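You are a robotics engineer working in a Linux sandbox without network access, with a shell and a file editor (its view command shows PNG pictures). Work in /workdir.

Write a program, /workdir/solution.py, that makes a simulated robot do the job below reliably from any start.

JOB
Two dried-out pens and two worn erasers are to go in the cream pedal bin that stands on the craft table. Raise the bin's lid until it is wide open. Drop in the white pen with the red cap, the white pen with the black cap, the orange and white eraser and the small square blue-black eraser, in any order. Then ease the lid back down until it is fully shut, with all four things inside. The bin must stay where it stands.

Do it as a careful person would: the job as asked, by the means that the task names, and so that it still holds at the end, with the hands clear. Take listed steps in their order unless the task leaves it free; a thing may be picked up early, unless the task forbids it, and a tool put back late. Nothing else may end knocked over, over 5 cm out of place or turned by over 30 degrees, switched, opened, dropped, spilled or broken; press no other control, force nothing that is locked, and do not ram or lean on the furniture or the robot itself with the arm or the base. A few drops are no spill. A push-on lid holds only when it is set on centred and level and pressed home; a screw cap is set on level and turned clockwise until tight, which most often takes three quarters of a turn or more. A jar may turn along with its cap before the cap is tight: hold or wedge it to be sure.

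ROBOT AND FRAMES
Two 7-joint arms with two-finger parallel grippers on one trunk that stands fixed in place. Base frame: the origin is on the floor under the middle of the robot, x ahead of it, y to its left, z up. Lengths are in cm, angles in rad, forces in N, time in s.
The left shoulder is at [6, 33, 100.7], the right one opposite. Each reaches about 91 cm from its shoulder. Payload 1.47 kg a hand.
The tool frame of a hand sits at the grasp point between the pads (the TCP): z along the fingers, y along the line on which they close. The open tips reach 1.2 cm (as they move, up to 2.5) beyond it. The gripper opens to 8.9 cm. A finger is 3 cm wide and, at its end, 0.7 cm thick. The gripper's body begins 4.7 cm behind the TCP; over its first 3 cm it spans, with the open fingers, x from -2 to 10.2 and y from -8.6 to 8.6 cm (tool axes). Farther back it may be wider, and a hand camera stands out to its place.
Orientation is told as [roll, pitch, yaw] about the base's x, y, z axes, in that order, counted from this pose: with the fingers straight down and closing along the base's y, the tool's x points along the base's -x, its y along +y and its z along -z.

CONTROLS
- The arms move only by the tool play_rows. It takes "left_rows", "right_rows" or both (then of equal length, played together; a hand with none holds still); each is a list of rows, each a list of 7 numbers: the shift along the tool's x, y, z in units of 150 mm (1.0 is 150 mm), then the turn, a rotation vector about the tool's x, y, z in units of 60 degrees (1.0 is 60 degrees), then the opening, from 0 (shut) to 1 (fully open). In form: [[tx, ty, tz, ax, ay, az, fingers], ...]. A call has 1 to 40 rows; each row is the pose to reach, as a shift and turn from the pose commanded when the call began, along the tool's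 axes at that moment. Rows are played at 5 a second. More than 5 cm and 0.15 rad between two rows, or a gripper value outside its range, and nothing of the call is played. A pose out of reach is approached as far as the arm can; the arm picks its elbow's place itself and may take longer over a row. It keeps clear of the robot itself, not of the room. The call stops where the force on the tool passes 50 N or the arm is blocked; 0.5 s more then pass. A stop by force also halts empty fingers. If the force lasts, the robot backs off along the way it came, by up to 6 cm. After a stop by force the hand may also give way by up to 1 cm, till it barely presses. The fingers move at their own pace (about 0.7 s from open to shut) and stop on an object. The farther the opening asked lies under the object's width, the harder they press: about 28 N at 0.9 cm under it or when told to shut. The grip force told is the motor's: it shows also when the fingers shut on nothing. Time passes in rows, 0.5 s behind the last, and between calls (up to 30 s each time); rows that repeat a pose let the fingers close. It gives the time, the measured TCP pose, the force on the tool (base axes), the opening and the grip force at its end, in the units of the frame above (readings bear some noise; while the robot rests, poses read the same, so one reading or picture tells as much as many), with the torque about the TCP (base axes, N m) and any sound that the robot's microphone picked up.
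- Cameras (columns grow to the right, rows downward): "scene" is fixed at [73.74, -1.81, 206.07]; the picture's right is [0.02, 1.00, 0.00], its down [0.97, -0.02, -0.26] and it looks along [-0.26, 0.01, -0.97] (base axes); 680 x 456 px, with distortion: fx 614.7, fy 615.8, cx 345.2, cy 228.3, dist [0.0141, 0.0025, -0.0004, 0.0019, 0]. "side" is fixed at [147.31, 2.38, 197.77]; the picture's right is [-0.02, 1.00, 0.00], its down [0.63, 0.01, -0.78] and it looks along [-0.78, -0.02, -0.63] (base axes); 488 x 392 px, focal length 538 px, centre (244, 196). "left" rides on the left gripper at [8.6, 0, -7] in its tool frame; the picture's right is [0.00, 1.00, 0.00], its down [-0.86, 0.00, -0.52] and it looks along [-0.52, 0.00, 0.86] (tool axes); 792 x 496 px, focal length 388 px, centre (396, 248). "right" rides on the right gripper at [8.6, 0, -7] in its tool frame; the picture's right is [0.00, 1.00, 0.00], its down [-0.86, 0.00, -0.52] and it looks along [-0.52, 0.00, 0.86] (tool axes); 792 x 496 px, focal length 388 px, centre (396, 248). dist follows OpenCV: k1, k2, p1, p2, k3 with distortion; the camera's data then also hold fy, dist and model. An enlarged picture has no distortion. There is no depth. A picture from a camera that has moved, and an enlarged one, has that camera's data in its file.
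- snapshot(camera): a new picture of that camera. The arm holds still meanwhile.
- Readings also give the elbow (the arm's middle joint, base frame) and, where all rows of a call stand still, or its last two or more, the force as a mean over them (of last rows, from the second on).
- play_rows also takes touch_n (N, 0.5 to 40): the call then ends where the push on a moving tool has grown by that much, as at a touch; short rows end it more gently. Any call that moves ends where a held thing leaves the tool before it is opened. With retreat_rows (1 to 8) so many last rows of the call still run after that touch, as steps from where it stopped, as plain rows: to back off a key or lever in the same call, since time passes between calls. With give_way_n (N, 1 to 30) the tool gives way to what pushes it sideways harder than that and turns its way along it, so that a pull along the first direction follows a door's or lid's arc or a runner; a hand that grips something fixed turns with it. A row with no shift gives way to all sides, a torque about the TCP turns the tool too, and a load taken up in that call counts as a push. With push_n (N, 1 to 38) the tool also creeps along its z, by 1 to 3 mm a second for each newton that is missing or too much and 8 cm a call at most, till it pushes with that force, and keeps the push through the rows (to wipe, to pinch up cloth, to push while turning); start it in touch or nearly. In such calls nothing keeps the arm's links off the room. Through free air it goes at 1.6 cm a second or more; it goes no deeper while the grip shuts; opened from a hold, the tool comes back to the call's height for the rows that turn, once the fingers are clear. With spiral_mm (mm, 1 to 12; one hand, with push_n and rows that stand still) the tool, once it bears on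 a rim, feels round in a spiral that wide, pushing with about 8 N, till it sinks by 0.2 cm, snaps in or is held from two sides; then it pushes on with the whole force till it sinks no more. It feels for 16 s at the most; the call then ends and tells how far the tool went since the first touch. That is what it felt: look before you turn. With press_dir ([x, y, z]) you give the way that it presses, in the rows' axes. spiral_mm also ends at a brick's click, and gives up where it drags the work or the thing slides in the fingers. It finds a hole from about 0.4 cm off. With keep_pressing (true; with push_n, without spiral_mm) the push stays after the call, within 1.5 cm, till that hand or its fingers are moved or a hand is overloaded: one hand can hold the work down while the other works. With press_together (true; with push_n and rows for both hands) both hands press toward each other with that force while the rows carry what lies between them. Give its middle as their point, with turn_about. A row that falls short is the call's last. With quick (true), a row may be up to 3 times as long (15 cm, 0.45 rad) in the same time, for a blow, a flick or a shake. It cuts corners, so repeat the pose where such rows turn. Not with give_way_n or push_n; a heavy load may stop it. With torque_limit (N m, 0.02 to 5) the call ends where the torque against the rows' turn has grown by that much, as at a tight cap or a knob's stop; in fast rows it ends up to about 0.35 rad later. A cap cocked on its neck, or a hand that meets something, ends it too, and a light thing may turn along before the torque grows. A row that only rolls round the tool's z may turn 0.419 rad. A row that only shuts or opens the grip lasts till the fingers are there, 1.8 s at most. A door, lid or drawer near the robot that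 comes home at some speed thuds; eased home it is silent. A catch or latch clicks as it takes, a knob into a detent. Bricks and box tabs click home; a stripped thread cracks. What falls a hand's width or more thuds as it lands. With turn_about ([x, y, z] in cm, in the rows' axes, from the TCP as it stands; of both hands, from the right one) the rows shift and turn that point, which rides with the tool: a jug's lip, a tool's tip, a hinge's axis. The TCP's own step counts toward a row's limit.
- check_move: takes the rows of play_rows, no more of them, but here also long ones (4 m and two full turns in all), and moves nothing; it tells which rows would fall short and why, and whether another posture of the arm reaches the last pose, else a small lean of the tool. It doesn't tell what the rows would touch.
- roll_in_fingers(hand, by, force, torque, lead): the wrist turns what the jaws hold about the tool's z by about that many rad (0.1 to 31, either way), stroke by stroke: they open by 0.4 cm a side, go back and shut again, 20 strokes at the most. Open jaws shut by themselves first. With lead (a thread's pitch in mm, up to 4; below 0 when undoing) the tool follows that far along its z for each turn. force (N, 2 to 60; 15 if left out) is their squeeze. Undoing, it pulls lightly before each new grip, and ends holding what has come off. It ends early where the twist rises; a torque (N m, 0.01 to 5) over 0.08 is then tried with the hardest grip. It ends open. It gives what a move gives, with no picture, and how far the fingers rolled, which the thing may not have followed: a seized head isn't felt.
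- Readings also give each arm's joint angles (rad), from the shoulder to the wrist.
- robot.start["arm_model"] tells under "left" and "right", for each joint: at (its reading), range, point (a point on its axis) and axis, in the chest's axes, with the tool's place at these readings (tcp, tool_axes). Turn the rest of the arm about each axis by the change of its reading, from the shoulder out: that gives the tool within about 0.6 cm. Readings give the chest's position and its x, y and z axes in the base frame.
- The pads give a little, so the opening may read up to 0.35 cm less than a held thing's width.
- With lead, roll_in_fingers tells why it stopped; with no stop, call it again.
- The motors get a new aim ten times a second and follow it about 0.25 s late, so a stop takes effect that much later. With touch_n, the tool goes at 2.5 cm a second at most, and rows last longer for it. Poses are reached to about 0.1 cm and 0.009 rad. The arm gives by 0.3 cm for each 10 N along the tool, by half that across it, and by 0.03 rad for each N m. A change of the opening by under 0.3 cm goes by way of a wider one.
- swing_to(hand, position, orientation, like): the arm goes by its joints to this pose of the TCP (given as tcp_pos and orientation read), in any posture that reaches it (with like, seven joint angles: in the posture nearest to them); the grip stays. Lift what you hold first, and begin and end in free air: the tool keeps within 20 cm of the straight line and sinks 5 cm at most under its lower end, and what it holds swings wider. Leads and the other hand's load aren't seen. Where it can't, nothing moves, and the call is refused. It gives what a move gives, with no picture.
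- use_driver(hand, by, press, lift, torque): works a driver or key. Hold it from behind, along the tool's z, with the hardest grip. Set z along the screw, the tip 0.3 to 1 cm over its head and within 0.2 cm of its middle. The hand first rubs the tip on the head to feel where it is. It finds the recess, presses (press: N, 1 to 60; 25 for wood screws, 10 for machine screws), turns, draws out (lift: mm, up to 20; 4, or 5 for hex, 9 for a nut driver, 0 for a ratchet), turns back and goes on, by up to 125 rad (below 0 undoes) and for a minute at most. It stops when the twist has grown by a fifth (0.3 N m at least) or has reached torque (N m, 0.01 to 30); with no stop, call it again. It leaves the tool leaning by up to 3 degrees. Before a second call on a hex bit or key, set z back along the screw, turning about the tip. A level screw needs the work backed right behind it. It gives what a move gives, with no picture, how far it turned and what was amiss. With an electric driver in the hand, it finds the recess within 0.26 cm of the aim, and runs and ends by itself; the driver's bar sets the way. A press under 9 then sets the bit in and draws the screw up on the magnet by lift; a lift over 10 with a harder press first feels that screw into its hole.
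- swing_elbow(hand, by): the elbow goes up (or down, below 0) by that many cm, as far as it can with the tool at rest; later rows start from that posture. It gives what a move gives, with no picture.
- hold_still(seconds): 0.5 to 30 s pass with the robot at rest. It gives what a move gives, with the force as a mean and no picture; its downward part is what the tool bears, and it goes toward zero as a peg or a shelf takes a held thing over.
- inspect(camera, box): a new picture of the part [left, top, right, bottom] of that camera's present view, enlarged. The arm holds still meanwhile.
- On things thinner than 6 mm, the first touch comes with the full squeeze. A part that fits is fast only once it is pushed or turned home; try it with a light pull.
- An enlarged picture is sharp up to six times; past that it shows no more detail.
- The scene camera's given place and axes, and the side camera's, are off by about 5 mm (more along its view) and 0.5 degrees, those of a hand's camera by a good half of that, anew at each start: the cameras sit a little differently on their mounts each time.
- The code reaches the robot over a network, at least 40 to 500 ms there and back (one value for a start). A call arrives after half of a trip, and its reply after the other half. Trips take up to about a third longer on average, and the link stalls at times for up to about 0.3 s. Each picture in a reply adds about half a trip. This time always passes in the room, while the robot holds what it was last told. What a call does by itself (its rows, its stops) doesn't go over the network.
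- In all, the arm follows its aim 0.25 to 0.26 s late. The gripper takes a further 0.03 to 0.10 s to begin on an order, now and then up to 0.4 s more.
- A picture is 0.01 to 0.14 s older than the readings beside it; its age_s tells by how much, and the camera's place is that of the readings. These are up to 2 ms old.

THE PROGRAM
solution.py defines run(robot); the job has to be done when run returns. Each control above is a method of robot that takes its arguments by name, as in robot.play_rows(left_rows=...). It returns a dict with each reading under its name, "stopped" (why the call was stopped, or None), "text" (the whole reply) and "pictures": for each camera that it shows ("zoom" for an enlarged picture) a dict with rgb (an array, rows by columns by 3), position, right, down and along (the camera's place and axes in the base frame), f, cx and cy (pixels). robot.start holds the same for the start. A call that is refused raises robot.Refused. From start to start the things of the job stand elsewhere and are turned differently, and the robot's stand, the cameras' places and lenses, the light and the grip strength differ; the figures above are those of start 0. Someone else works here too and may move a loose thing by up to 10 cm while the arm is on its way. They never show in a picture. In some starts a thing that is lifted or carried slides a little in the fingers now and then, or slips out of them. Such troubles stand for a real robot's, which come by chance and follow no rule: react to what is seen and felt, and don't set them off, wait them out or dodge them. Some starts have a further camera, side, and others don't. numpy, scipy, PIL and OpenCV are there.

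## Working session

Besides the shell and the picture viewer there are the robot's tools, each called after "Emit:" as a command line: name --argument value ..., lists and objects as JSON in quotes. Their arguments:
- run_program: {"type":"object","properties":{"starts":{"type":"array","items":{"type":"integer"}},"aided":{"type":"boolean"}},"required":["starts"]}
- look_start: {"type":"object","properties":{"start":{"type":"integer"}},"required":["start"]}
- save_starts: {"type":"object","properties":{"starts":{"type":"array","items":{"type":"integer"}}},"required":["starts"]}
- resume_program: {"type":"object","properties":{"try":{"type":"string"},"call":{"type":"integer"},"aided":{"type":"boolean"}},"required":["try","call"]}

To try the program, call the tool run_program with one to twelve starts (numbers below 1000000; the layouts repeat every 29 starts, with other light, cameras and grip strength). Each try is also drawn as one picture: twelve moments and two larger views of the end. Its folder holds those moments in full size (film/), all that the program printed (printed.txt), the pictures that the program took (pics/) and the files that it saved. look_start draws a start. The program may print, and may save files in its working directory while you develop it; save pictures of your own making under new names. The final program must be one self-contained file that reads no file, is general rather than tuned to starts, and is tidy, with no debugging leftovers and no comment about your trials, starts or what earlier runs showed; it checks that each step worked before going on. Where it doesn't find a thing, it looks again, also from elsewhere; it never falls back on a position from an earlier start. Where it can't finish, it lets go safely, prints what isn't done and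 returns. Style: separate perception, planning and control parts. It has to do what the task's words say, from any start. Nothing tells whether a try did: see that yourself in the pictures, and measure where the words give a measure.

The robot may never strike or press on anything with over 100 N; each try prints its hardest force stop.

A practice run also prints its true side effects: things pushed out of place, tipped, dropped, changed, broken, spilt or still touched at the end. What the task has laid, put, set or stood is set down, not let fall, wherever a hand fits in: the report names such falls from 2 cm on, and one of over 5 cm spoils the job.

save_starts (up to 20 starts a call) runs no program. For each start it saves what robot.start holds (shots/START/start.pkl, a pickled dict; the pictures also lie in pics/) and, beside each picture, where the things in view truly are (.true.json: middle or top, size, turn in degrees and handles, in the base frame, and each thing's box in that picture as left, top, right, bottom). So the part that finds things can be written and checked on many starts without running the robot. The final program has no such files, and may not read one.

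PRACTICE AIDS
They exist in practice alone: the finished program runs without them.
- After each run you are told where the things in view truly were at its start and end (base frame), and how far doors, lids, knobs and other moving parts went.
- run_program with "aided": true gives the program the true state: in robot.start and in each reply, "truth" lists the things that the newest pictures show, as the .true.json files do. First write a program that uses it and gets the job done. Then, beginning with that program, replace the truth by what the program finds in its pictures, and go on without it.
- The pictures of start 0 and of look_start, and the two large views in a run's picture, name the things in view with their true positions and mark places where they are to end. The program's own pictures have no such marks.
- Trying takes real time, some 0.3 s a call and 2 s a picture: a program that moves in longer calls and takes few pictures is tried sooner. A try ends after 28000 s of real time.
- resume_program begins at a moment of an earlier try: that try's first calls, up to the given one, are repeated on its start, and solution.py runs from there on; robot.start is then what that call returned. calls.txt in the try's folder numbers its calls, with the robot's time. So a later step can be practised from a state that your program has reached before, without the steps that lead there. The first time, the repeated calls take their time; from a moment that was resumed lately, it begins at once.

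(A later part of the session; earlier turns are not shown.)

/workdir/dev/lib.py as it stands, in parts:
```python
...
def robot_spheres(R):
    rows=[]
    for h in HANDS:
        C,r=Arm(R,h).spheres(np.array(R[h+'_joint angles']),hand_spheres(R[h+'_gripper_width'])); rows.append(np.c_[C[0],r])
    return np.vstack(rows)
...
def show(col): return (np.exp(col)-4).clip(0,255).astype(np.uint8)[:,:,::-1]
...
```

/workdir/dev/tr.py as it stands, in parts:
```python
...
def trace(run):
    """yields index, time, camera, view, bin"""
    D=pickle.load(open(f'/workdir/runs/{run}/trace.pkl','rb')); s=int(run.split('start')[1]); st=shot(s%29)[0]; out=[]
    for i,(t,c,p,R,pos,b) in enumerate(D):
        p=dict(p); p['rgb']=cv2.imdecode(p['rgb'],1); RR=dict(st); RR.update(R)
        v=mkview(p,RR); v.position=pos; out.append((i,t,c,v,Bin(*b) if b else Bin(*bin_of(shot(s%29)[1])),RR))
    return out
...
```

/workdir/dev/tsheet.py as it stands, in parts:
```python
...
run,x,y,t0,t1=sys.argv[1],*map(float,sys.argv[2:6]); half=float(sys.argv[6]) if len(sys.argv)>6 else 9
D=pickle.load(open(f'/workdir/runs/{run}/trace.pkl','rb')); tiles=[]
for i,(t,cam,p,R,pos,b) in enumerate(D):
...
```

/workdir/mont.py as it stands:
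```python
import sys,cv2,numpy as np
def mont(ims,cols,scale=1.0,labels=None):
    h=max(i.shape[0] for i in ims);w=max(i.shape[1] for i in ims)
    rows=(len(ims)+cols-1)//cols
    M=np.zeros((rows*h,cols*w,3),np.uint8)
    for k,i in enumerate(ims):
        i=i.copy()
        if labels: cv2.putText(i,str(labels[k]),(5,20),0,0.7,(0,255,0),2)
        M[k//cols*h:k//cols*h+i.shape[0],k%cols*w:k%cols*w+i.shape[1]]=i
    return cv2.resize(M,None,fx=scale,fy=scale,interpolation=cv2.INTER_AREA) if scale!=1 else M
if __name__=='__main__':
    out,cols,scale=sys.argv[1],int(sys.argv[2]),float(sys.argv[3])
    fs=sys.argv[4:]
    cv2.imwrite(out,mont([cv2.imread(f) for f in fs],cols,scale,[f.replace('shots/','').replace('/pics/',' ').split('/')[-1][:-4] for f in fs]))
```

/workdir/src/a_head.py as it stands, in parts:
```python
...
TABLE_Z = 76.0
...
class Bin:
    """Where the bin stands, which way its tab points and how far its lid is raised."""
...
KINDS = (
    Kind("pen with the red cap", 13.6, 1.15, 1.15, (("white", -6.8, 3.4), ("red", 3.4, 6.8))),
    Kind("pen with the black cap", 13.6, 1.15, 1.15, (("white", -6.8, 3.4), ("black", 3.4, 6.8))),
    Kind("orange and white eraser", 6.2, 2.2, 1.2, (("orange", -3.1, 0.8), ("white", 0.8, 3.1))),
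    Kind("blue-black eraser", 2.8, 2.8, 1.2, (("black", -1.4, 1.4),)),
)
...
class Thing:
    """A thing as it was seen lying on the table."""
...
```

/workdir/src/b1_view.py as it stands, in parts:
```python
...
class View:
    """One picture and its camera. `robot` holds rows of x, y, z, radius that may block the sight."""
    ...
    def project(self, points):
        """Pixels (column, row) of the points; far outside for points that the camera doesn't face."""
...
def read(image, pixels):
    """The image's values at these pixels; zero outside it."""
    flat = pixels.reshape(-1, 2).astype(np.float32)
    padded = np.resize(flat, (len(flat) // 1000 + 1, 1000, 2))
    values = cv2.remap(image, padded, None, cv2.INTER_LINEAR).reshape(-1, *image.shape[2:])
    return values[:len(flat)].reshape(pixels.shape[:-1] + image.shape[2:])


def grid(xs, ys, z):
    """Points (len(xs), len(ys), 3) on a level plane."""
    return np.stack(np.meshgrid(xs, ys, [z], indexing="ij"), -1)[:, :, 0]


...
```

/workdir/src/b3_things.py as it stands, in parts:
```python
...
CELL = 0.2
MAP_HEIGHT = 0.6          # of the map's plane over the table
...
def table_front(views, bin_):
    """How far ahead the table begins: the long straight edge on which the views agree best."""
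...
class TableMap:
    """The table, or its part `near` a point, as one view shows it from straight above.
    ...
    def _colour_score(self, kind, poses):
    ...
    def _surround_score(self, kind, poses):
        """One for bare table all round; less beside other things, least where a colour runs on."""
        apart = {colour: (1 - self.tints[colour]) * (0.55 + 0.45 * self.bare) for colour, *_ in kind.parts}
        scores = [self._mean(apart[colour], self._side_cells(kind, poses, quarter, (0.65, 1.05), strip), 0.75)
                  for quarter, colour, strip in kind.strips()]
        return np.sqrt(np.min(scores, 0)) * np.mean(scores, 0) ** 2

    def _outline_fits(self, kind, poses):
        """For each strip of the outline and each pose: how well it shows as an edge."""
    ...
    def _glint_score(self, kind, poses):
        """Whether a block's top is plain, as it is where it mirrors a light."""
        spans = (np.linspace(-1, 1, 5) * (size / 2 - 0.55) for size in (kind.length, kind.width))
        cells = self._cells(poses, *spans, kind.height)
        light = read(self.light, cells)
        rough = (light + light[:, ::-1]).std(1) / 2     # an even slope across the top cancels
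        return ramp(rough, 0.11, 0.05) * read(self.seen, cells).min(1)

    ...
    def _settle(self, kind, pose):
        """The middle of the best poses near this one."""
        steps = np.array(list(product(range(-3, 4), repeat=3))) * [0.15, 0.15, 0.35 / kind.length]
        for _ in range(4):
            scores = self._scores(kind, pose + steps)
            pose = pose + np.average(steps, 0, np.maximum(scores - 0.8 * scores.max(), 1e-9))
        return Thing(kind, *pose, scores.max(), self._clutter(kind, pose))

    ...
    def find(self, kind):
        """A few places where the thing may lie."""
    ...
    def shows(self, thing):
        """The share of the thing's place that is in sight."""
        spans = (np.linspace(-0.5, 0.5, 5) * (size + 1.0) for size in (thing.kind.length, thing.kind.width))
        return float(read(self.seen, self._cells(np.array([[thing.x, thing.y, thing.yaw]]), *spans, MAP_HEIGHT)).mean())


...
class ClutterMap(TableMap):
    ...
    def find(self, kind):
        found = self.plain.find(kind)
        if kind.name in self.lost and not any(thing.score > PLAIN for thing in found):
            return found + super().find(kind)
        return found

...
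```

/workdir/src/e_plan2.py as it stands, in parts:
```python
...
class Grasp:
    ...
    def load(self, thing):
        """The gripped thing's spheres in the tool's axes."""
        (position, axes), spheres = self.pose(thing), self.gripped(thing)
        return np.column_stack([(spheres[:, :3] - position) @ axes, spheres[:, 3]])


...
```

```bash
cd /workdir; cat src/a_head.py src/b1_view.py; cat src/g_job.py
```

```text
"""Raise a pedal bin's lid, drop two pens and two erasers in, and ease the lid shut.

The file has four parts: what is known of the scene, perception, planning and control.
Lengths are in cm and angles in rad, in the robot's base frame unless said otherwise.
"""
from dataclasses import dataclass, replace
from itertools import product

import cv2
import numpy as np
from scipy.spatial.transform import Rotation

# ======================================================================================
# The scene: geometry helpers, the hands, the bin and the things that go into it
# ======================================================================================

UP = np.array([0.0, 0.0, 1.0])
HANDS = ("left", "right")
FINGERS_DOWN = np.diag([-1.0, 1.0, -1.0])
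FULL_OPENING = 8.87
FINGER_HALF_WIDTH = 1.5
FINGER_THICKNESS = 0.7
HAND_CAMERA_PLACE = np.array([8.6, 0.0, -7.0])
HAND_CAMERA_ALONG = np.array([-0.518, 0.0, 0.855])

TABLE_Z = 76.0
BIN_RADIUS = 12.5
BIN_FLOOR = 2.4           # over the table
RIM_Z = TABLE_Z + 34.9
LID_HEIGHT = 4.6
LID_OPEN = np.radians(94.0)
TAB_END = 14.7            # from the bin's axis
TAB_HALF_WIDTH = 4.0
TAB_THICKNESS = 0.6
TAB_RISE = 0.2            # of the tab's middle over the hinge
PEDAL_END = 17.5
PEDAL_HALF_WIDTH = 5.0
PEDAL_Z = TABLE_Z + 4.4


class Trouble(Exception):
    """A step could not be done."""


def unit(v):
    v = np.asarray(v, float)
    return v / np.linalg.norm(v, axis=-1, keepdims=True)


def turn(vector):
    """Rotation matrix (or a stack of them) of a rotation vector."""
    return Rotation.from_rotvec(vector).as_matrix()


def turn_vector(matrix):
    return Rotation.from_matrix(matrix).as_rotvec()


def wrapped(angle, period=2 * np.pi):
    return (angle + period / 2) % period - period / 2


def heading(angle):
    """Level unit vector(s) at this angle from the base's x."""
    angle = np.asarray(angle, float)
    return np.stack([np.cos(angle), np.sin(angle), np.zeros_like(angle)], -1)


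def tool_axes(z, x):
    """Tool orientation with its z along `z` and its x as near to `x` as can be."""
    z = unit(z)
    x = unit(x - z * np.dot(x, z))
    return np.column_stack([x, np.cross(z, x), z])


def tip_reach(opening):
    """How far the finger tips stand beyond the TCP; they swing on 5.5 cm links."""
    return np.sqrt(5.5 ** 2 - (opening / 2 - 0.89) ** 2) - 3.0


@dataclass(frozen=True)
class Bin:
    """Where the bin stands, which way its tab points and how far its lid is raised."""
    x: float
    y: float
    yaw: float
    lid: float = 0.0

    @property
    def foot(self):
        return np.array([self.x, self.y, TABLE_Z])

    @property
    def axes(self):
        """Columns: toward the tab, along the hinge, up."""
        return turn(UP * self.yaw)

    @property
    def hinge(self):
        return np.array([self.x, self.y, RIM_Z]) - BIN_RADIUS * heading(self.yaw)

    def lid_axes(self, angle=None):
        """Columns: from the hinge to the tab, along the hinge, out of the lid's top."""
        angle = self.lid if angle is None else angle
        return self.axes @ turn([0.0, -angle, 0.0])


@dataclass(frozen=True)
class Kind:
    """A thing of the job: its size, and its coloured stretches along its length."""
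    name: str
    length: float
    width: float
    height: float
    parts: tuple          # (colour, from, to), measured from the middle
    odds: float = 1.0     # of its lying so

    @property
    def is_pen(self):
        return self.length > FULL_OPENING

    @property
    def is_block(self):
        return len(self.parts) == 1

    @property
    def symmetry(self):
        """The least turn after which it looks the same."""
        return 2 * np.pi if not self.is_block else np.pi / 2 if self.length == self.width else np.pi

    def strips(self):
        """Its outline in pieces: the side in quarter turns, the colour there, and points along the side."""
        strips = [(quarter, self.parts[part][0], np.linspace(-1, 1, 4) * (self.width / 2 - 0.4))
                  for quarter, part in ((0, -1), (2, 0))]
        return strips + [(quarter, colour, (quarter - 2) * np.linspace(begin + 0.4, end - 0.4, 6))
                         for quarter, (colour, begin, end) in product((1, 3), self.parts)]

    def on_edge(self):
        return self if self.is_pen else replace(self, width=self.height, height=self.width, odds=0.8)


KINDS = (
    Kind("pen with the red cap", 13.6, 1.15, 1.15, (("white", -6.8, 3.4), ("red", 3.4, 6.8))),
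    Kind("pen with the black cap", 13.6, 1.15, 1.15, (("white", -6.8, 3.4), ("black", 3.4, 6.8))),
    Kind("orange and white eraser", 6.2, 2.2, 1.2, (("orange", -3.1, 0.8), ("white", 0.8, 3.1))),
    Kind("blue-black eraser", 2.8, 2.8, 1.2, (("black", -1.4, 1.4),)),
)


@dataclass(frozen=True, eq=False)
class Thing:
    """A thing as it was seen lying on the table."""
    kind: Kind
    x: float
    y: float
    yaw: float
    score: float
    clutter: np.ndarray   # rows of x, y on other things round it

    @property
    def middle(self):
        return np.array([self.x, self.y, TABLE_Z + self.kind.height / 2])

    def distance(self, other):
        return np.hypot(self.x - other.x, self.y - other.y)

    def covers(self, other):
        """Whether the two take up some of the same place."""
        mine, theirs = self.spheres(), other.spheres()
        return np.linalg.norm(mine[:, None, :2] - theirs[:, :2], axis=-1).min() < 1.3

    def spheres(self):
        """Rows of x, y, z, radius that enclose it."""
        kind = self.kind
        count = int(np.ceil(kind.length / 2.3))
        along = (np.arange(count) + 0.5) / count * kind.length - kind.length / 2
        centres = self.middle + along[:, None] * heading(self.yaw)
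        return np.column_stack([centres, np.full(count, np.hypot(kind.width, kind.length / count) / 2)])


# ======================================================================================
# Perception: pictures, and finding the bin and the things in them
# ======================================================================================

class View:
    """One picture and its camera. `robot` holds rows of x, y, z, radius that may block the sight."""

    def __init__(self, picture, robot):
        self.position = np.array(picture["position"], float)
        self.axes = np.column_stack([picture["right"], picture["down"], picture["along"]])
        self.focal = np.array([picture["f"], picture.get("fy", picture["f"])])
        self.centre = np.array([picture["cx"], picture["cy"]]) - 0.5
        self.distortion = picture.get("dist", np.zeros(5))
        self.colour = np.log(picture["rgb"].astype(np.float32) + 4.0)
        self.open = self._past(robot)

    def _past(self, spheres):
        """One where a pixel's line of sight passes all the spheres, else zero."""
        height, width = self.colour.shape[:2]
        pixels = np.stack(np.meshgrid(np.arange(1.5, width, 4), np.arange(1.5, height, 4)), -1)
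        sights = unit(np.dstack([(pixels - self.centre) / self.focal, np.ones(pixels.shape[:2])]))
        centres = (spheres[:, :3] - self.position) @ self.axes
        tangents = (centres ** 2).sum(1) - (spheres[:, 3] + 0.4) ** 2
        blocked = (sights @ centres[tangents > 0].T > np.sqrt(tangents[tangents > 0])).any(-1)
        return cv2.resize((~blocked).astype(np.float32), (width, height))

    def project(self, points):
        """Pixels (column, row) of the points; far outside for points that the camera doesn't face."""
        local = (points - self.position) @ self.axes
        x, y = (local[..., i] / np.maximum(local[..., 2], 1e-3) for i in (0, 1))
        k1, k2, p1, p2, k3 = self.distortion
        square = x * x + y * y
        swell = 1 + square * (k1 + square * (k2 + square * k3))
        lens = np.stack([x * swell + 2 * p1 * x * y + p2 * (square + 2 * x * x),
                         y * swell + 2 * p2 * x * y + p1 * (square + 2 * y * y)], -1)
        return np.where((square < 4.0)[..., None], lens * self.focal + self.centre, -1e3)

    def scale(self, point):
        """Pixels to the cm at this point."""
        return self.focal[0] / np.linalg.norm(point - self.position)

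    def open_past(self, bodies):
        """Like `open`, but also zero on these convex bodies, each given by its corners."""
        mask = self.open.copy()
        for corners in bodies:
            local = (corners - self.position) @ self.axes
            ahead, behind = local[local[:, 2] > 2.0], local[local[:, 2] <= 2.0, None]
            if len(ahead):
                cuts = behind + (ahead - behind) * (2.0 - behind[..., 2:]) / (ahead - behind)[..., 2:]
                local = np.vstack([ahead, cuts.reshape(-1, 3)])
                pixels = local[:, :2] / local[:, 2:] * self.focal + self.centre
                cv2.fillConvexPoly(mask, cv2.convexHull(pixels.round().astype(np.int32)), 0.0)
        return mask

    def slopes(self, blur):
        """The colours' change to the right and downward over about `blur` pixels."""
        smooth = cv2.GaussianBlur(self.colour, (0, 0), blur)
        gain = 2.5 * np.hypot(blur, 0.8) / 8
        return [cv2.Sobel(smooth, -1, dx, 1 - dx, scale=gain) for dx in (1, 0)]


def read(image, pixels):
    """The image's values at these pixels; zero outside it."""
    flat = pixels.reshape(-1, 2).astype(np.float32)
    padded = np.resize(flat, (len(flat) // 1000 + 1, 1000, 2))
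    values = cv2.remap(image, padded, None, cv2.INTER_LINEAR).reshape(-1, *image.shape[2:])
    return values[:len(flat)].reshape(pixels.shape[:-1] + image.shape[2:])


def grid(xs, ys, z):
    """Points (len(xs), len(ys), 3) on a level plane."""
    return np.stack(np.meshgrid(xs, ys, [z], indexing="ij"), -1)[:, :, 0]


def edge_fit(view, slopes, points, along, outward=None):
    """How well the picture has edges at these points that run `along`: -1 to 1, and 0 where unseen.

    With `outward`, the picture also has to turn lighter that way."""
    pixels = view.project(points)
    run = unit(view.project(points + 0.1 * along) - pixels + 1e-9)
    across = run[..., ::-1] * [1, -1]
    right, down = (read(slope, pixels) for slope in slopes)
    over, beside = (right * way[..., :1] + down * way[..., 1:] for way in (across, run))
    if outward is None:
        over, beside = (over ** 2).mean(-1), (beside ** 2).mean(-1)
        size = np.sqrt(over + beside) + 1e-6
        return (over - beside) / size / (size + 0.25)
    side = np.sign(((view.project(points + 0.1 * outward) - pixels) * across).sum(-1))
    over, beside = side * over.mean(-1), beside.mean(-1)
    size = np.hypot(over, beside) + 1e-6
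    return over * np.abs(over) / size / (size + 0.5)


# An open finger's outline as the hand's camera sees it: from, to and outward, in the tool's axes.
FINGER_OUTLINE = np.array([((1.42, 5.28, 1.05), (1.42, 5.28, 0.0), (0, 1, 0)),
                           ((1.42, 5.38, -0.4), (1.42, 5.38, -1.6), (0, 1, 0)),
                           ((1.42, 4.8, 1.1), (1.42, 5.2, 1.1), (0, 0, 1)),
                           ((1.1, 4.52, 1.1), (-1.1, 4.52, 1.1), (0, 0, 1)),
                           ((-1.53, 4.52, 0.7), (-1.53, 4.52, -0.5), (-1, 0, 0))])


def camera_error(view, position, axes):
    """How far a hand's camera sits from its given place, in the tool's axes, as its open fingers show."""
    begin, end, outward = np.repeat(np.vstack([FINGER_OUTLINE, FINGER_OUTLINE * [1, -1, 1]]), 6, 0).transpose(1, 0, 2)
    points = begin + np.resize(np.linspace(0, 1, 6), (len(begin), 1)) * (end - begin)
    error = np.zeros(3)
    for step, count, blur in ((0.1, 9, 2.5), (0.025, 5, 1.0)):
        errors = error + step * np.array(list(product(range(-count, count + 1), repeat=3)))
        fit = edge_fit(view, view.slopes(blur), position + (points - errors[:, None]) @ axes.T,
                       unit(end - begin) @ axes.T, outward @ axes.T).mean(1)
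        error = errors[fit.argmax()]
    return error if fit.max() > 0.3 else np.zeros(3)


def other_hand(hand):
    return HANDS[1 - HANDS.index(hand)]


class Pilot:
    """Takes one arm at a time from place to place by clear ways, while the other is parked."""

    def __init__(self, driver, bin_):
        self.driver, self.bin = driver, bin_
        self.front = table_front(driver.first_views, bin_)
        self.loads = dict.fromkeys(HANDS)
        self.rng = np.random.default_rng(0)

    def space(self, hand):
        driver = self.driver
        return Space(driver.arms[hand], self.bin, driver.hull(other_hand(hand)),
                     hand_spheres(driver.opening(hand), self.loads[hand]))

    def plans(self, planner, *arguments):
        """The planner's best plans for either arm."""
        plans = []
        for hand in HANDS:
            other = self.driver.arms[other_hand(hand)]
            space = replace(self.space(hand), other_arm=other.hull(parking_posture(other, self.bin), FULL_OPENING))
            plans += planner(space, self.driver.joints(hand), *arguments, self.rng)[:3]
        return sorted(plans, key=lambda plan: plan.cost)[:4]

    def has_lost_load(self, hand):
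        return self.loads[hand] is not None and self.driver.opening(hand) < EMPTY_GRIP

    def _route(self, hand, goal, planned):
        """The planned route where the arm can join it, else a new one; or None."""
        space, start = self.space(hand), self.driver.joints(hand)
        for corners in (planned[1:], planned) if planned else ():
            if way_test(space, start, goal, slack=0.2)(start, *corners):
                return [start, *corners]
        if self.loads[hand] is None:
            return plan_route(space, start, goal, self.rng)
        return plan_loaded_route(space, self.front, start, goal, self.rng)[0]

    def travel(self, hand, goal, planned=None):
        """Takes the arm to this posture. False where there is no way, or the move was stopped."""
        driver = self.driver
        for attempt in range(4):
            space = self.space(hand)
            if space.arm.agility(driver.joints(hand))[0] < 0.03:
                driver.line(hand, *bent_pose(space, driver.joints(hand)), touch=6)
            route = self._route(hand, goal, None if attempt else planned)
            if route is None:
                return False
            path = list(dense(route))
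            while path:
                count = stretch_by_rows(space, driver.joints(hand), path)
                if not count:
                    break
                arrived = driver.glide(hand, path[:count])
                if arrived:
                    driver.set_elbow(hand, path[count - 1])
                if driver.readings["stopped"] or self.has_lost_load(hand):
                    return False
                if not arrived:
                    break
                path = path[count:]
            if not path and space.arm.apart(driver.joints(hand), goal) < 4.5:
                return True
        return False

    def park(self, *hands):
        for hand in hands:
            arm = self.driver.arms[hand]
            goal = parking_posture(arm, self.bin)
            parked = arm.apart(self.driver.joints(hand), goal) < 4.5 or self.travel(hand, goal)
            if not (parked or self.travel(hand, arm.turned_out([0.6])[0]) or self.travel(hand, goal)):
                raise Trouble(f"the {hand} arm finds no way aside")

    def reach(self, plan, opening=None):
        """Takes the plan's arm to its posture. The fingers close before the way, and open after it."""
        driver, hand = self.driver, plan.hand
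        self.park(other_hand(hand))
        if opening is not None and opening < driver.opening(hand):
            driver.grip(hand, opening)
        if not self.travel(hand, plan.posture):
            return False
        return opening is None or opening == driver.asked_opening[hand] or driver.grip(hand, opening)

    def look_at(self, target, distance, around):
        """A hand's view of the target, or None."""
        plan = next(filter(self.reach, self.plans(plan_look, target, distance, around)), None)
        return plan and self.driver.look(plan.hand)

    def look_from_afar(self):
        self.park(*HANDS)
        return [self.driver.look(camera) for camera in self.driver.fixed_cameras]

    def look_from_above(self):
        self.park(*HANDS)
        return self.driver.look("scene")


def find_bin(driver):
    """The shut bin, and the views that show it. Where the first ones don't, the arms make way for more."""
    views = driver.first_views
    for angle in (0.4, 0.8, None):
        bin_ = spot_bin(views, 0.0)
        if bin_:
            return measure_bin(views, bin_)[0], views
        if angle is None:
            raise Trouble("the bin was not found")
        for hand in HANDS:
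            driver.glide(hand, joint_line(driver.joints(hand), driver.arms[hand].turned_out([angle])[0]))
        views = [driver.look(camera) for camera in (*driver.fixed_cameras, *HANDS)]


class LidWork:
    """Measures how the bin stands, and raises and shuts its lid by the tab."""

    def __init__(self, pilot):
        self.pilot, self.driver = pilot, pilot.driver
        self.as_left = None   # the view from above after the lid was last moved

    def measure(self, views):
        """Adds close looks to these views till they leave no doubt where the tab is."""
        pilot, views, looked_toward, lead = self.pilot, list(views), [], 0.0
        for side in (-0.8, 0.8, 0.0, -1.6, 1.6, np.pi):
            bin_ = pilot.bin
            target = bin_.hinge + (bin_.axes @ [6.0, 0.0, 8.0] if bin_.lid else bin_.axes @ [21.0, 0.0, 5.0])
            view = pilot.look_at(target, 38.0 if bin_.lid else 28.0, bin_.yaw + side)
            if view:
                views.append(view)
                looked_toward.append(bin_.yaw)
                pilot.bin, lead = measure_bin(views, bin_)
            if lead > 0.8 and (np.abs(wrapped(np.array(looked_toward) - pilot.bin.yaw)) < 0.3).sum() >= 2:
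                return
        if lead < 0.2:
            raise Trouble("the lid's tab was not found")

    def measure_anew(self):
        pilot = self.pilot
        views = pilot.look_from_afar()
        pilot.bin = measure_bin(views, spot_bin(views, pilot.bin.lid) or pilot.bin)[0]
        self.measure(views)

    def set_to(self, goal):
        """Raises or shuts the lid, till a picture from above shows that it is there."""
        pilot = self.pilot
        for attempt in range(4):
            if attempt or (self.as_left and bin_has_moved(self.as_left, pilot.look_from_above(), pilot.bin)):
                self.measure_anew()
            thuds = self.driver.thuds
            self._guide(goal)
            if self.driver.thuds > thuds:
                print("Not done gently: a thud was heard while the lid was moved.")
            self.as_left = pilot.look_from_above()
            angle = lid_angle(self.as_left, pilot.bin)
            pilot.bin = replace(pilot.bin, lid=LID_OPEN if angle else 0.0)
            if abs(angle - goal) < 0.25:
                return
        raise Trouble("the lid could not be " + ("raised" if goal else "shut"))

    def _guide(self, goal):
        """Sets the fingers round the tab and leads it along its arc; back again where it meets something."""
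        pilot, driver, raising = self.pilot, self.driver, goal > 0
        angle = begin = LID_OPEN - goal
        plan = next((plan for plan in pilot.plans(plan_lid, raising)
                     if pilot.reach(plan, plan.opening(begin) + FORK_SPARE)
                     and lid_way_is_clear(pilot.space(plan.hand), driver.joints(plan.hand), plan, raising)), None)
        if plan is None:
            return
        if driver.line(plan.hand, *plan.pose(pilot.bin, begin), touch=4):
            driver.grip(plan.hand, plan.opening(begin))
            angle = self._follow_arc(plan, begin, goal)
            if abs(angle - goal) > 0.05:
                angle = self._follow_arc(plan, angle, begin)
            driver.grip(plan.hand, plan.opening(angle) + FORK_SPARE)
        driver.line(plan.hand, *plan.pose(pilot.bin, angle, FORK_BACK_OFF), touch=8)
        pilot.bin = replace(pilot.bin, lid=LID_OPEN if angle > np.pi / 2 - 0.05 else 0.0)

    def _follow_arc(self, plan, begin, end):
        """Gives the angle that the fingers have come to. They ease the lid home with the tab pinched."""
        driver, bin_ = self.driver, self.pilot.bin
        shares, loose_end = np.linspace(0, 1, MOST_ROWS + 1)[1:], max(end, min(begin, CREEP_FROM))
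        loose = begin + (loose_end - begin) * (1 - np.cos(np.pi * shares)) / 2
        stretches = [(angles, FORK_PLAY) for angles in np.split(loose, 8)]
        if loose_end > end:
            stretches += [([loose_end] * 2, FORK_PINCH), (loose_end + (CREEP_TO - loose_end) * shares, FORK_PINCH)]
        for angles, play in stretches:
            poses = [plan.pose(bin_, angle) for angle in angles]
            if not driver.play(plan.hand, poses, [plan.opening(angle, play) for angle in angles], touch=12):
                angles, reached = np.linspace(begin, end, 95), driver.pose(plan.hand)[0]
                return min(angles, key=lambda angle: np.linalg.norm(plan.pose(bin_, angle)[0] - reached))
        return end


class Collector:
    """Finds the things on the table and drops them into the open bin."""

    def __init__(self, pilot):
        self.pilot, self.driver = pilot, pilot.driver
        self.sightings = Sightings()
        self.untouched = pilot.look_from_afar()
        self.lost, self.odds = set(), None      # names of things that were searched for, and where they may be
        for view in self.driver.first_views:
            self.sightings.take_in(TableMap(view, replace(pilot.bin, lid=0.0), pilot.front))

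    def _map(self, view, near=None):
        if self.lost:
            return ClutterMap(view, self.pilot.bin, self.pilot.front, near, self.lost, self.odds)
        return TableMap(view, self.pilot.bin, self.pilot.front, near)

    def put_in(self, kind):
        """Tries till the thing is heard or seen to be in the bin. False where it can't be found or taken.

        A thing that fell over the bin and is nowhere on the table lies in a hidden part of the bin."""
        pilot, sightings, tried, fell_over_bin = self.pilot, self.sightings, [], False
        before = pilot.look_from_above()
        for _ in range(8):
            thing = self._locate(kind) or (None if fell_over_bin else sightings.likely(kind))
            if thing is None:
                break
            fell_over_bin &= thing.score < PLAIN
            plans = pilot.plans(plan_pick, thing, tried, pilot.front)
            plan = next((plan for plan in plans if pilot.reach(plan, plan.grasp.opening)), None)
            if plan is None:
                continue
            tried.append(plan.grasp.pose(thing)[1])
            thing = self._grip(plan, thing)
            if thing is None:
                continue
            if self._carry(plan, thing) or bin_has_gained(before, pilot.look_from_above(), pilot.bin):
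                sightings.note_gone(kind)
                return True
            fell_over_bin = np.linalg.norm(sightings.last_places[kind.name] - pilot.bin.foot) < BIN_RADIUS + 2.0
        if fell_over_bin:
            print(f"The {kind.name} fell over the bin and shows nowhere on the table; it is taken to be inside.")
        return fell_over_bin

    def _locate(self, kind):
        """A sure sighting of the thing. Where there is none, it looks from afar and then with the hands."""
        pilot, sightings = self.pilot, self.sightings
        if not sightings.sure(kind):
            views = pilot.look_from_afar()
            self.lost.add(kind.name)
            self.odds = change_odds(self.untouched, views, pilot.bin)
            for view in views:
                sightings.take_in(self._map(view))
        last_place = sightings.last_places.get(kind.name, pilot.bin.foot)
        glimpses = [thing.middle for thing in sightings.of(kind)[:3]]
        for place in (last_place, *glimpses, *survey_places(pilot.bin, last_place)):
            outward = place - pilot.bin.foot
            if not sightings.sure(kind) and np.linalg.norm(outward) > BIN_RADIUS:
                view = pilot.look_at(place, 36.0, np.arctan2(outward[1], outward[0]))
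                if view:
                    sightings.take_in(self._map(view, place))
        return sightings.sure(kind)

    def _grip(self, plan, planned):
        """Goes down from the entry, looks twice on the way and grips. Gives the thing as gripped, or None."""
        pilot, driver, hand, grasp, thing = self.pilot, self.driver, plan.hand, plan.grasp, planned
        for here, onward in ((grasp.entry_back, LOOK_BACK), (LOOK_BACK, FEEL_BACK)):
            table = self._map(driver.look(hand), thing.middle)
            partly_hidden = thing is not planned and table.shows(thing) < 0.9
            seen = self.sightings.confirm(planned, table) or (partly_hidden and thing)
            if not (seen and grasp_still_fits(pilot.space(hand), driver.joints(hand), grasp, planned, seen, here)):
                break
            thing = seen
            if not driver.line(hand, *grasp.pose(thing, onward), touch=6):
                break
        else:
            if self._feel_down(hand, grasp, thing):
                driver.grip(hand, 0.0, rows=3)
                if grasp.holds(driver.opening(hand)):
                    return thing
                driver.grip(hand, grasp.opening)
            self.sightings.forget(thing.kind)
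        driver.line(hand, *grasp.pose(thing, grasp.entry_back))
        return None

    def _feel_down(self, hand, grasp, thing):
        """Lowers the fingers round the thing: to the table, or to whatever a lost thing has come to lie on."""
        driver = self.driver
        driver.line(hand, *grasp.pose(thing), touch=6)
        short = np.linalg.norm(driver.pose(hand)[0] - grasp.pose(thing)[0])
        if short < 0.5:
            return True
        room = tip_reach(grasp.thinnest) - tip_reach(grasp.opening) + TIP_HEIGHT    # shutting tips swing forward
        return thing.kind.name in self.lost and short < 4.0 and driver.line(hand, *grasp.pose(thing, short + room))

    def _carry(self, plan, thing):
        """Lifts the thing and drops it in the bin's mouth. True where it was heard to land there."""
        pilot, driver, hand, grasp = self.pilot, self.driver, plan.hand, plan.grasp
        pilot.loads[hand] = grasp.load(thing)
        driver.line(hand, *grasp.pose(thing, grasp.entry_back))
        if pilot.has_lost_load(hand):
            self._note_fall(hand, thing)
            driver.line(hand, *grasp.pose(thing, grasp.entry_back))
            return False
        lifted = driver.joints(hand)
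        for drop in plan.drops * 2:
            if pilot.travel(hand, drop.posture, drop.route):
                thuds = driver.thuds
                inside = driver.line(hand, drop.position, drop.axes, touch=6)
                if inside or pilot.has_lost_load(hand):
                    self._note_fall(hand, thing)
                    driver.grip(hand, grasp.opening, rows=5)
                driver.line(hand, drop.entry, drop.axes)
                if pilot.loads[hand] is None:
                    return inside and driver.thuds > thuds
            if pilot.has_lost_load(hand):
                self._note_fall(hand, thing)
                return False
        self._put_back(plan, thing, lifted)
        return False

    def _note_fall(self, hand, thing):
        if self.pilot.has_lost_load(hand):
            print(f"The {thing.kind.name} has slipped out of the fingers.")
        self.pilot.loads[hand] = None
        self.sightings.note_fall(thing.kind, self.driver.pose(hand)[0])

    def _put_back(self, plan, thing, lifted):
        """Sets the thing down where it lay, or else straight under the hand."""
        pilot, driver, hand = self.pilot, self.driver, plan.hand
        returned = pilot.travel(hand, lifted)
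        above, axes = driver.aim[hand]
        position = plan.grasp.pose(thing)[0] if returned else np.array([*above[:2], TABLE_Z])
        if not pilot.has_lost_load(hand):
            driver.line(hand, position, axes, touch=4)
            driver.grip(hand, plan.grasp.opening)
        self._note_fall(hand, thing)
        driver.line(hand, above, axes)


def run(robot):
    driver, left_out, shut = Driver(robot), list(KINDS), False
    try:
        bin_, views = find_bin(driver)
        pilot = Pilot(driver, bin_)
        lid = LidWork(pilot)
        lid.measure(views)
        lid.set_to(LID_OPEN)
        collector = Collector(pilot)
        for kind in KINDS * 2:
            if kind in left_out and collector.put_in(kind):
                left_out.remove(kind)
        lid.set_to(0.0)
        shut = True
    except Trouble as trouble:
        print(f"Stopped with empty hands: {trouble}.")
    for kind in left_out:
        print(f"Not done: the {kind.name} is not in the bin.")
    if not shut:
        print("Not done: the lid has not been shut on the things.")
    elif not left_out:
        print("Done: all four things are in the bin and its lid is shut.")
```

```bash
cd /workdir; cat runs/047_start317/printed.txt; cat > dev/t_317.py <<'E'
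from lib import *
import pickle
run='047_start317'
D=pickle.load(open(f'/workdir/runs/{run}/trace.pkl','rb'))
def view(i):
    t,cam,p,R,pos,b=D[i]; p=dict(p); p['rgb']=cv2.imdecode(p['rgb'],1); v=View(p,robot_spheres(R)); v.position=pos; return v,cam,b
b=[d[5] for d in D if d[5]][0]; B=Bin(*b)
fr=table_front([view(i)[0] for i in range(len(D)) if D[i][0]<0.1],B); print('front',fr,b)
k=[k for k in KINDS if 'blue' in k.name][0]
tiles=[]
for i in list(range(0,5))+list(range(34,55)):
    if i>=len(D): break
    v,cam,b=view(i); Bi=Bin(*b) if b else B
    M=TableMap(v,Bi,fr,np.array([36.6,-7.1,76]))
    th=Thing(k,36.6,-7.1,np.radians(-4),1,np.zeros((0,2)))
    if M.shows(th)<0.5: continue
    s=M._settle(k,np.array([36.6,-7.1,np.radians(-4)])); P=np.array([[s.x,s.y,s.yaw]])
    print(i,cam,'t%.0f'%D[i][0],np.round(v.position),'(%.1f %.1f %.0f) s%.2f'%(s.x,s.y,np.degrees(s.yaw),s.score),'col %.2f glint %.2f sur %.2f'%(M._colour_score(k,P)[0],M._glint_score(k,P)[0],M._surround_score(k,P)[0]),M._outline_fits(k,P)[:,0].round(2),[ '%.1f %.1f s%.2f'%(t.x,t.y,t.score) for t in M.find(k)])
    sl=slice(140-35,140+35)
    pts=grid(*(np.arange(c-7,c+7,CELL) for c in (36.6,-7.1)),TABLE_Z+MAP_HEIGHT)
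    im=show(read(v.colour,v.project(pts)))[:70,:70]
    g=lambda a:np.repeat((a[sl,sl]*255).clip(0,255).astype(np.uint8)[...,None],3,2)
    tiles.append(cv2.resize(np.vstack([im,g(M.tints['black']),g(M.bare),g(np.linalg.norm(M.edges,axis=-1))]),None,fx=2,fy=2))
cv2.imwrite('/workdir/view/t317.png',np.hstack(tiles[:12]))
E
cd dev; OMP_NUM_THREADS=1 python t_317.py
```

```text
L(58,-6) L(58,-6) BIN 58.71 2.74 yaw 266.4 (+90: -3.6) n=6 
ARC left c0.8 0>94 t=69 seen 95 AFAR 
red ca t=83 (41.2 31.6 90 s1.00) 0.4/s0.99 0.4/s0.87 down0.1 l c6.1 q0[0,2,0,0,0] w1.11 R2.7^120 <thud> NOTRAVEL left The pen with the red cap has slipped out of the fingers.
NOTIN [42. 21. 76.] 
SLIP  the red cap at [ 42.  21. 105.] notgained AFAR 
red ca t=151 (43.2 25.2 88 s0.95) 0.6/s0.89 0.6/s0.81 down0.1 l c5.7 q0[0,-3,0,0,0] w1.12 R2.2^120 g <thud> 
black  t=215 (42.5 -19.5 89 s0.97) 0.7/s1.00 0.7/s1.00 down0.0 r c2.5 q0[0,0,0,0,0] w1.13 <thud> The pen with the black cap has slipped out of the fingers.
NOTIN [ 42. -20.  76.] 
SLIP he black cap at [ 42. -20.  96.] notgained AFAR 
black  t=253 (41.6 -20.5 90 s0.99) 0.7/s1.00 0.7/s0.92 down0.1 l c3.3 q0[0,0,0,0,0] w1.11 R1.0^121 g <thud> AFAR L(51,29) 
orange t=323 (50.5 28.4 -13 s0.98) 0.1/s0.94 0.1/s0.90 down0.1 l c6.0 q0[0,1,0,0,0] w2.17 
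  NOTARR t=375 left the held thing left th [ 0. -0.  0.] [0.1, 0.2, 0.3] w0.02 The orange and white eraser has slipped out of the fingers.
NOTIN [48. 29. 76.] 
SLIP white eraser at [48. 29. 97.] notgained AFAR 
orange t=386 (48.3 27.3 -3 s0.53 EDGE) (48.9 28.6 -16 s0.94) r c5.9 q0[0,-4,0,0,0] NOGRIP 
orange t=424 (48.9 28.6 -16 s0.94) 0.3/s0.95 0.2/s0.94 down0.0 l c6.4 q0[0,0,0,0,0] w2.23 R2.9^125 g g g <thud> 
blue-b t=509 (37.1 -7.5 -6 s0.59) None r c3.1 q0[0,0,0,0,0] NOGRIP AFAR L(37,-7) L(37,-7) L(38,3) L(48,-15) L(48,21) L(69,-15) L(45,-46) L(69,21) NOPLAN plan_look L(80,3)X L(72,-46) L(45,46) L(72,46) 
blue-b t=682 None AFAR L(37,-7) L(37,-7) L(38,3) L(48,-15) L(48,21) L(69,-15) L(45,-46) L(69,21) L(80,3) L(72,-46) L(45,46) L(72,46) 
blue-b t=873 None 
ARC left c0.7 94>0 t=944 seen 0 Not done: the blue-black eraser is not in the bin.
cpu 212 t 963Traceback (most recent call last):
  File "/workdir/dev/t_317.py", line 8, in <module>
    fr=table_front([view(i)[0] for i in range(len(D)) if D[i][0]<0.1],B); print('front',fr,b)
                    ~~~~^^^
  File "/workdir/dev/t_317.py", line 6, in view
    t,cam,p,R,pos,b=D[i]; p=dict(p); p['rgb']=cv2.imdecode(p['rgb'],1); v=View(p,robot_spheres(R)); v.position=pos; return v,cam,b
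                                                                                 ~~~~~~~~~~~~~^^^
  File "/workdir/dev/lib.py", line 9, in robot_spheres
    C,r=Arm(R,h).spheres(np.array(R[h+'_joint angles']),hand_spheres(R[h+'_gripper_width'])); rows.append(np.c_[C[0],r])
        ~~~^^^^^
  File "<string>", line 783, in __init__
KeyError: 'arm_model'
```

```bash
cd /workdir; sed -i "s/v=View(p,robot_spheres(R))/v=View(p,robot_spheres({**shot(0)[0],**R}))/" dev/t_317.py; cd dev; OMP_NUM_THREADS=1 python t_317.py; cat ../src/f_ctl.py
```

```text
front 34.25 (np.float64(58.7142072580038), np.float64(2.7395271636774328), np.float64(4.6503145123659), 0.0)
0 side t0 [ -4. -61. 221.] (36.8 -7.9 -11) s0.41 col 0.71 glint 0.89 sur 0.66 [0.86 0.86 0.88 0.75] ['36.9 -7.9 s0.39']
1 scene t0 [ 51.   7. 211.] (37.1 -7.5 -6) s0.53 col 1.00 glint 1.00 sur 0.76 [0.96 0.91 0.86 0.68] ['37.1 -7.5 s0.53']
2 left t0 [ 24.  33. 130.] (36.7 -7.4 -3) s0.83 col 1.00 glint 1.00 sur 0.94 [0.97 0.95 0.96 0.88] ['36.7 -7.4 s0.83']
3 right t0 [ 24. -33. 130.] (36.6 -7.1 -11) s0.29 col 1.00 glint 1.00 sur 0.42 [0.85 0.81 0.92 0.6 ] ['36.6 -7.0 s0.31', '42.0 -14.3 s0.10']
4 right t13 [ 49. -12. 144.] (36.0 -7.6 -15) s0.15 col 0.62 glint 0.00 sur 0.54 [0.84 0.4  0.45 0.58] ['36.0 -7.6 s0.15']
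37 scene t509 [ 51.   7. 211.] (37.1 -7.5 -5) s0.54 col 1.00 glint 1.00 sur 0.78 [0.97 0.9  0.87 0.66] ['37.1 -7.5 s0.54']
38 right t527 [ 28.  -6. 103.] (36.6 -7.5 -2) s0.37 col 0.99 glint 1.00 sur 0.50 [0.96 0.88 0.97 0.7 ] ['36.6 -7.5 s0.37']
39 side t533 [ -4. -61. 221.] (36.8 -7.9 -9) s0.40 col 0.68 glint 1.00 sur 0.65 [0.88 0.86 0.91 0.76] ['36.9 -7.9 s0.40']
40 scene t533 [ 51.   7. 211.] (37.1 -7.5 -6) s0.55 col 1.00 glint 1.00 sur 0.80 [0.96 0.9  0.87 0.65] ['37.1 -7.5 s0.55']
41 right t541 [ 31. -11. 112.] (36.5 -7.6 -9) s0.31 col 0.97 glint 1.00 sur 0.46 [0.95 0.8  0.91 0.65] ['36.5 -7.6 s0.30']
42 right t543 [ 33.  -9. 110.] (36.5 -7.6 -7) s0.32 col 0.93 glint 1.00 sur 0.48 [0.96 0.83 0.91 0.67] ['36.5 -7.6 s0.31']
43 right t546 [ 28.   2. 113.] (36.6 -7.7 -6) s0.52 col 1.00 glint 1.00 sur 0.68 [0.98 0.88 0.96 0.74] ['36.6 -7.7 s0.52']
44 right t555 [ 43. -27. 114.] (36.5 -7.6 -9) s0.22 col 0.85 glint 0.43 sur 0.39 [0.87 0.74 0.88 0.65] ['36.5 -7.6 s0.24']
46 right t599 [ 72. -21. 108.] (36.3 -7.4 10) s0.13 col 0.49 glint 0.00 sur 0.69 [0.81 0.2  0.57 0.4 ] ['36.3 -7.4 s0.13']
47 right t609 [ 39. -60. 112.] (36.5 -7.4 -9) s0.23 col 0.28 glint 1.00 sur 0.42 [0.82 0.76 0.9  0.74] ['36.5 -7.4 s0.23']
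52 scene t693 [ 51.   7. 211.] (37.1 -7.5 -6) s0.55 col 1.00 glint 1.00 sur 0.79 [0.96 0.91 0.87 0.66] ['37.1 -7.5 s0.55']
53 side t693 [ -4. -61. 221.] (36.8 -7.9 -11) s0.41 col 0.68 glint 1.00 sur 0.68 [0.89 0.87 0.89 0.74] ['36.8 -7.9 s0.41']
54 scene t693 [ 51.   7. 211.] (37.1 -7.5 -6) s0.54 col 1.00 glint 1.00 sur 0.81 [0.96 0.9  0.86 0.64] ['37.1 -7.5 s0.54']


# ======================================================================================
# Control: moving the arms, and the steps of the job
# ======================================================================================

ROW_SHIFT, ROW_TURN = 15.0, np.radians(60.0)
MOST_ROWS = 40
EMPTY_GRIP = 0.6          # fingers that shut farther than this hold nothing


class Driver:
    """Moves the arms to poses in the base frame and keeps the latest readings."""

    def __init__(self, robot):
        self.robot = robot
        self.readings = dict(robot.start)
        self.arms = {hand: Arm(robot.start, hand) for hand in HANDS}
        self.aim = {hand: self.pose(hand) for hand in HANDS}
        self.asked_opening = dict.fromkeys(HANDS, FULL_OPENING)
        self.thuds = 0
        pictures = robot.start["pictures"]
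        self.fixed_cameras = [camera for camera in ("side", "scene") if camera in pictures]
        self.camera_errors = {hand: camera_error(View(pictures[hand], NO_SPHERES), *self.pose(hand)) for hand in HANDS}
        self.first_views = [self._view(camera, pictures[camera]) for camera in (*self.fixed_cameras, *HANDS)]

    def pose(self, hand):
        axes = Rotation.from_euler("xyz", self.readings[hand + "_orientation"]).as_matrix() @ FINGERS_DOWN
        return np.array(self.readings[hand + "_tcp_pos"]), axes

    def joints(self, hand):
        return np.array(self.readings[hand + "_joint angles"])

    def opening(self, hand):
        return self.readings[hand + "_gripper_width"]

    def hull(self, hand):
        return self.arms[hand].hull(self.joints(hand), self.opening(hand))

    def _view(self, camera, picture):
        view = View(picture, np.vstack([self.hull(hand) for hand in HANDS]))
        if camera in HANDS:
            view.position += self.pose(camera)[1] @ self.camera_errors[camera]
        return view

    def look(self, camera):
        return self._view(camera, self.robot.snapshot(camera=camera)["pictures"][camera])

    def _arrived(self, hand, reply, position, axes):
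        """Takes in a move's reply, and tells whether the tool is where it was sent."""
        self.readings.update(reply)
        self.thuds += "thud" in reply["text"]
        now = self.pose(hand)
        arrived = (not reply["stopped"] and np.linalg.norm(now[0] - position) < 0.5
                   and np.linalg.norm(turn_vector(now[1].T @ axes)) < 0.035)
        self.aim[hand] = (position, axes) if arrived else now
        return arrived

    def play(self, hand, poses, openings=None, touch=None):
        """Plays one row for each pose. False where the move was stopped or fell short."""
        openings = np.broadcast_to(self.asked_opening[hand] if openings is None else openings, len(poses))
        options = {} if touch is None else {"touch_n": touch}
        for first in range(0, len(poses), MOST_ROWS):
            part = list(zip(poses, openings))[first:first + MOST_ROWS]
            origin, frame = self.aim[hand]
            rows = [[*((position - origin) @ frame / ROW_SHIFT), *(turn_vector(frame.T @ axes) / ROW_TURN),
                     np.clip(opening / FULL_OPENING, 0, 1)] for (position, axes), opening in part]
            try:
                reply = self.robot.play_rows(**{hand + "_rows": np.array(rows).tolist()}, **options)
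            except self.robot.Refused:
                return False
            self.asked_opening[hand] = part[-1][1]
            if not self._arrived(hand, reply, *part[-1][0]):
                return False
        return True

    def line(self, hand, position, axes, step=2.5, touch=None):
        """A straight move that starts and ends gently."""
        origin, frame = self.aim[hand]
        spin = turn_vector(frame.T @ axes)
        count = int(1.6 * max(np.linalg.norm(position - origin) / step, np.linalg.norm(spin) / 0.12)) + 1
        shares = (1 - np.cos(np.linspace(0, np.pi, count + 1)[1:])) / 2
        poses = [(origin + share * (position - origin), frame @ turn(share * spin)) for share in shares]
        return self.play(hand, poses, touch=touch)

    def grip(self, hand, opening, rows=2):
        return self.play(hand, [self.aim[hand]] * rows, opening)

    def glide(self, hand, postures):
        """Leads the tool through the poses of these closely spaced postures, starting and ending gently."""
        arm, postures = self.arms[hand], np.vstack([self.joints(hand), postures])
        marks = np.r_[0, np.cumsum(rows_between(*arm.pose(postures)))]
        count = int(marks[-1]) + 3
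        speeds = np.minimum(1.0, 0.35 * np.minimum(np.arange(count) + 1, count - np.arange(count)))
        stops = marks[-1] * np.cumsum(speeds) / speeds.sum()
        stations = np.column_stack([np.interp(stops, marks, joint) for joint in postures.T])
        return self.play(hand, list(zip(*arm.pose(stations))))

    def set_elbow(self, hand, posture):
        """Takes the arm toward this posture while the tool stays in place."""
        arm, aim = self.arms[hand], self.aim[hand]
        if np.abs(self.joints(hand) - posture).max() < 0.07:
            return
        heights, droops = arm.elbow([self.joints(hand), posture])
        try:
            if droops.max() > 2.0 and abs(heights[1] - heights[0]) > 0.8:
                reply = self.robot.swing_elbow(hand=hand, by=float(heights[1] - heights[0]))
            else:
                reply = self.robot.swing_to(hand=hand, position=self.readings[hand + "_tcp_pos"],
                                            orientation=self.readings[hand + "_orientation"], like=posture.tolist())
                aim = self.pose(hand)
        except self.robot.Refused:
            return
        self._arrived(hand, reply, *aim)
```

View /workdir/view/t317.png

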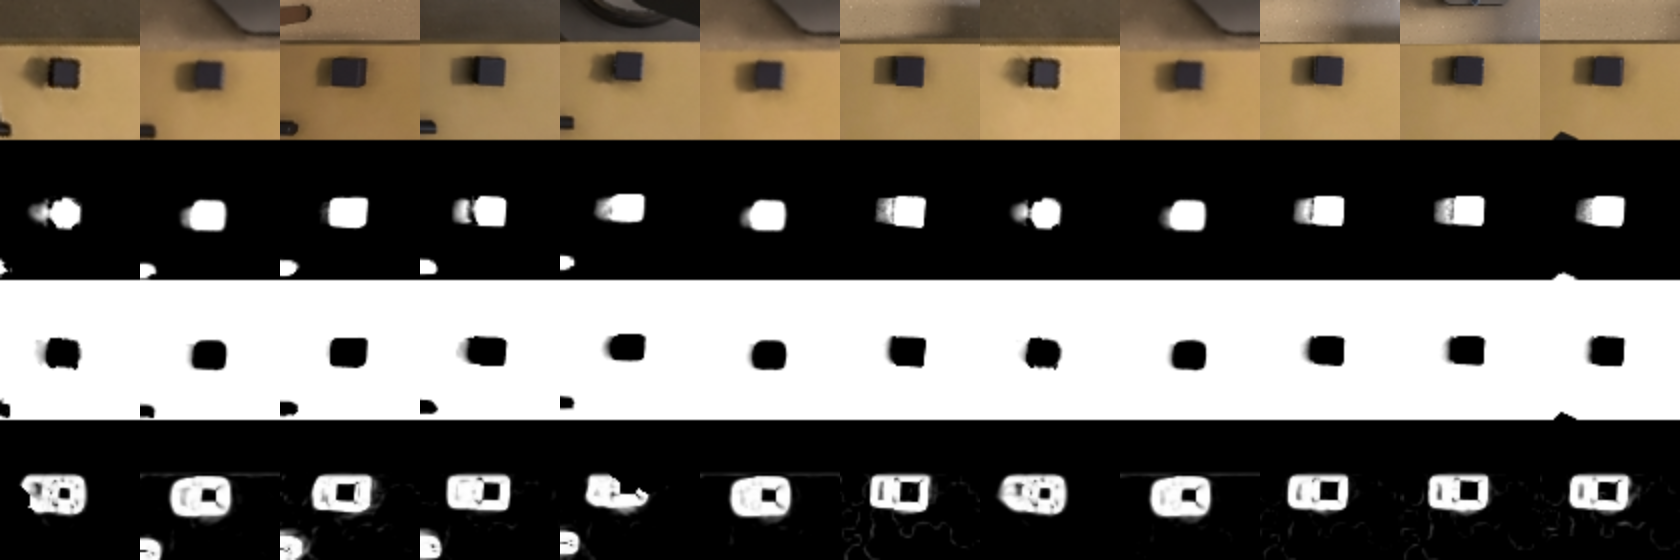

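```bash
cd /workdir; ls -t dev/*.py | head -40; cat dev/data.py; ls runs | wc -l; ls runs/*/trace.pkl | wc -l; ls shots | wc -l
```

```text
dev/t_317.py
dev/tsheet.py
dev/t_r6s.py
dev/t_r6.py
dev/t_p2.py
dev/trace.py
dev/t_r5s.py
dev/t_r5.py
dev/t_r5w.py
dev/scatter.py
dev/x_carry.py
dev/verify.py
dev/t_r4s.py
dev/t_r4.py
dev/t_r3s.py
dev/t_r3.py
dev/x_slip.py
dev/t_m1.py
dev/t_g1.py
dev/t_s1s.py
dev/t_s1.py
dev/x_branch.py
dev/t_r2.py
dev/t_r1.py
dev/t_f1.py
dev/x_e2e.py
dev/t_f2.py
dev/t_f0.py
dev/x_ontodata.py
dev/x_onto.py
dev/sl.py
dev/t_ch.py
dev/x_slipdata.py
dev/x_odd.py
dev/x_lid4.py
dev/x_lid5.py
dev/t_p3.py
dev/x_lid3.py
dev/x_lid2.py
dev/x_lid.py
"""Labelled pictures for development: (id, tag, camera, picture, truth-by-name, readings, start-dict)."""
import pickle,glob,json,cv2,numpy as np,os,functools
def shot(s):
    st=pickle.load(open(f'/workdir/shots/{s}/start.pkl','rb')); T={}
    for f in glob.glob(f'/workdir/shots/{s}/pics/*.true.json'):
        for t in json.load(open(f))['things']: T[t['name']]=t
    return st,T
def entries(run,tags=None):
    D=pickle.load(open(f'/workdir/runs/{run}/data.pkl','rb')); out=[]
    s=int(run.split('start')[1]); st=shot(s)[0] if os.path.exists(f'/workdir/shots/{s}') else shot(s%29)[0]
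    for e in D:
        if tags and e[0] not in tags: continue
        if e[2]['rgb'].ndim<3: e[2]['rgb']=cv2.imdecode(e[2]['rgb'],1)
        R=dict(st); 
        if len(e)>4: R.update(e[4])
        out.append((e[0],e[1],e[2],e[3],R))
    return out
RUNS=['018_start0','018_start10','018_start17','018_start19','018_start22','018_start5','018_start6','018_start9','017_start16','017_start3','014_start26','008_start27']
def bin_of(T):
    l=T['pedal bin lid']; h=np.array(l['handles'][0]); p=np.array(l['pivot']); c=T['pedal bin']['centre']
    return c[0],c[1],np.arctan2(*((h if l['now']<5 else np.array(c))-p)[1::-1])
180
97
40
```

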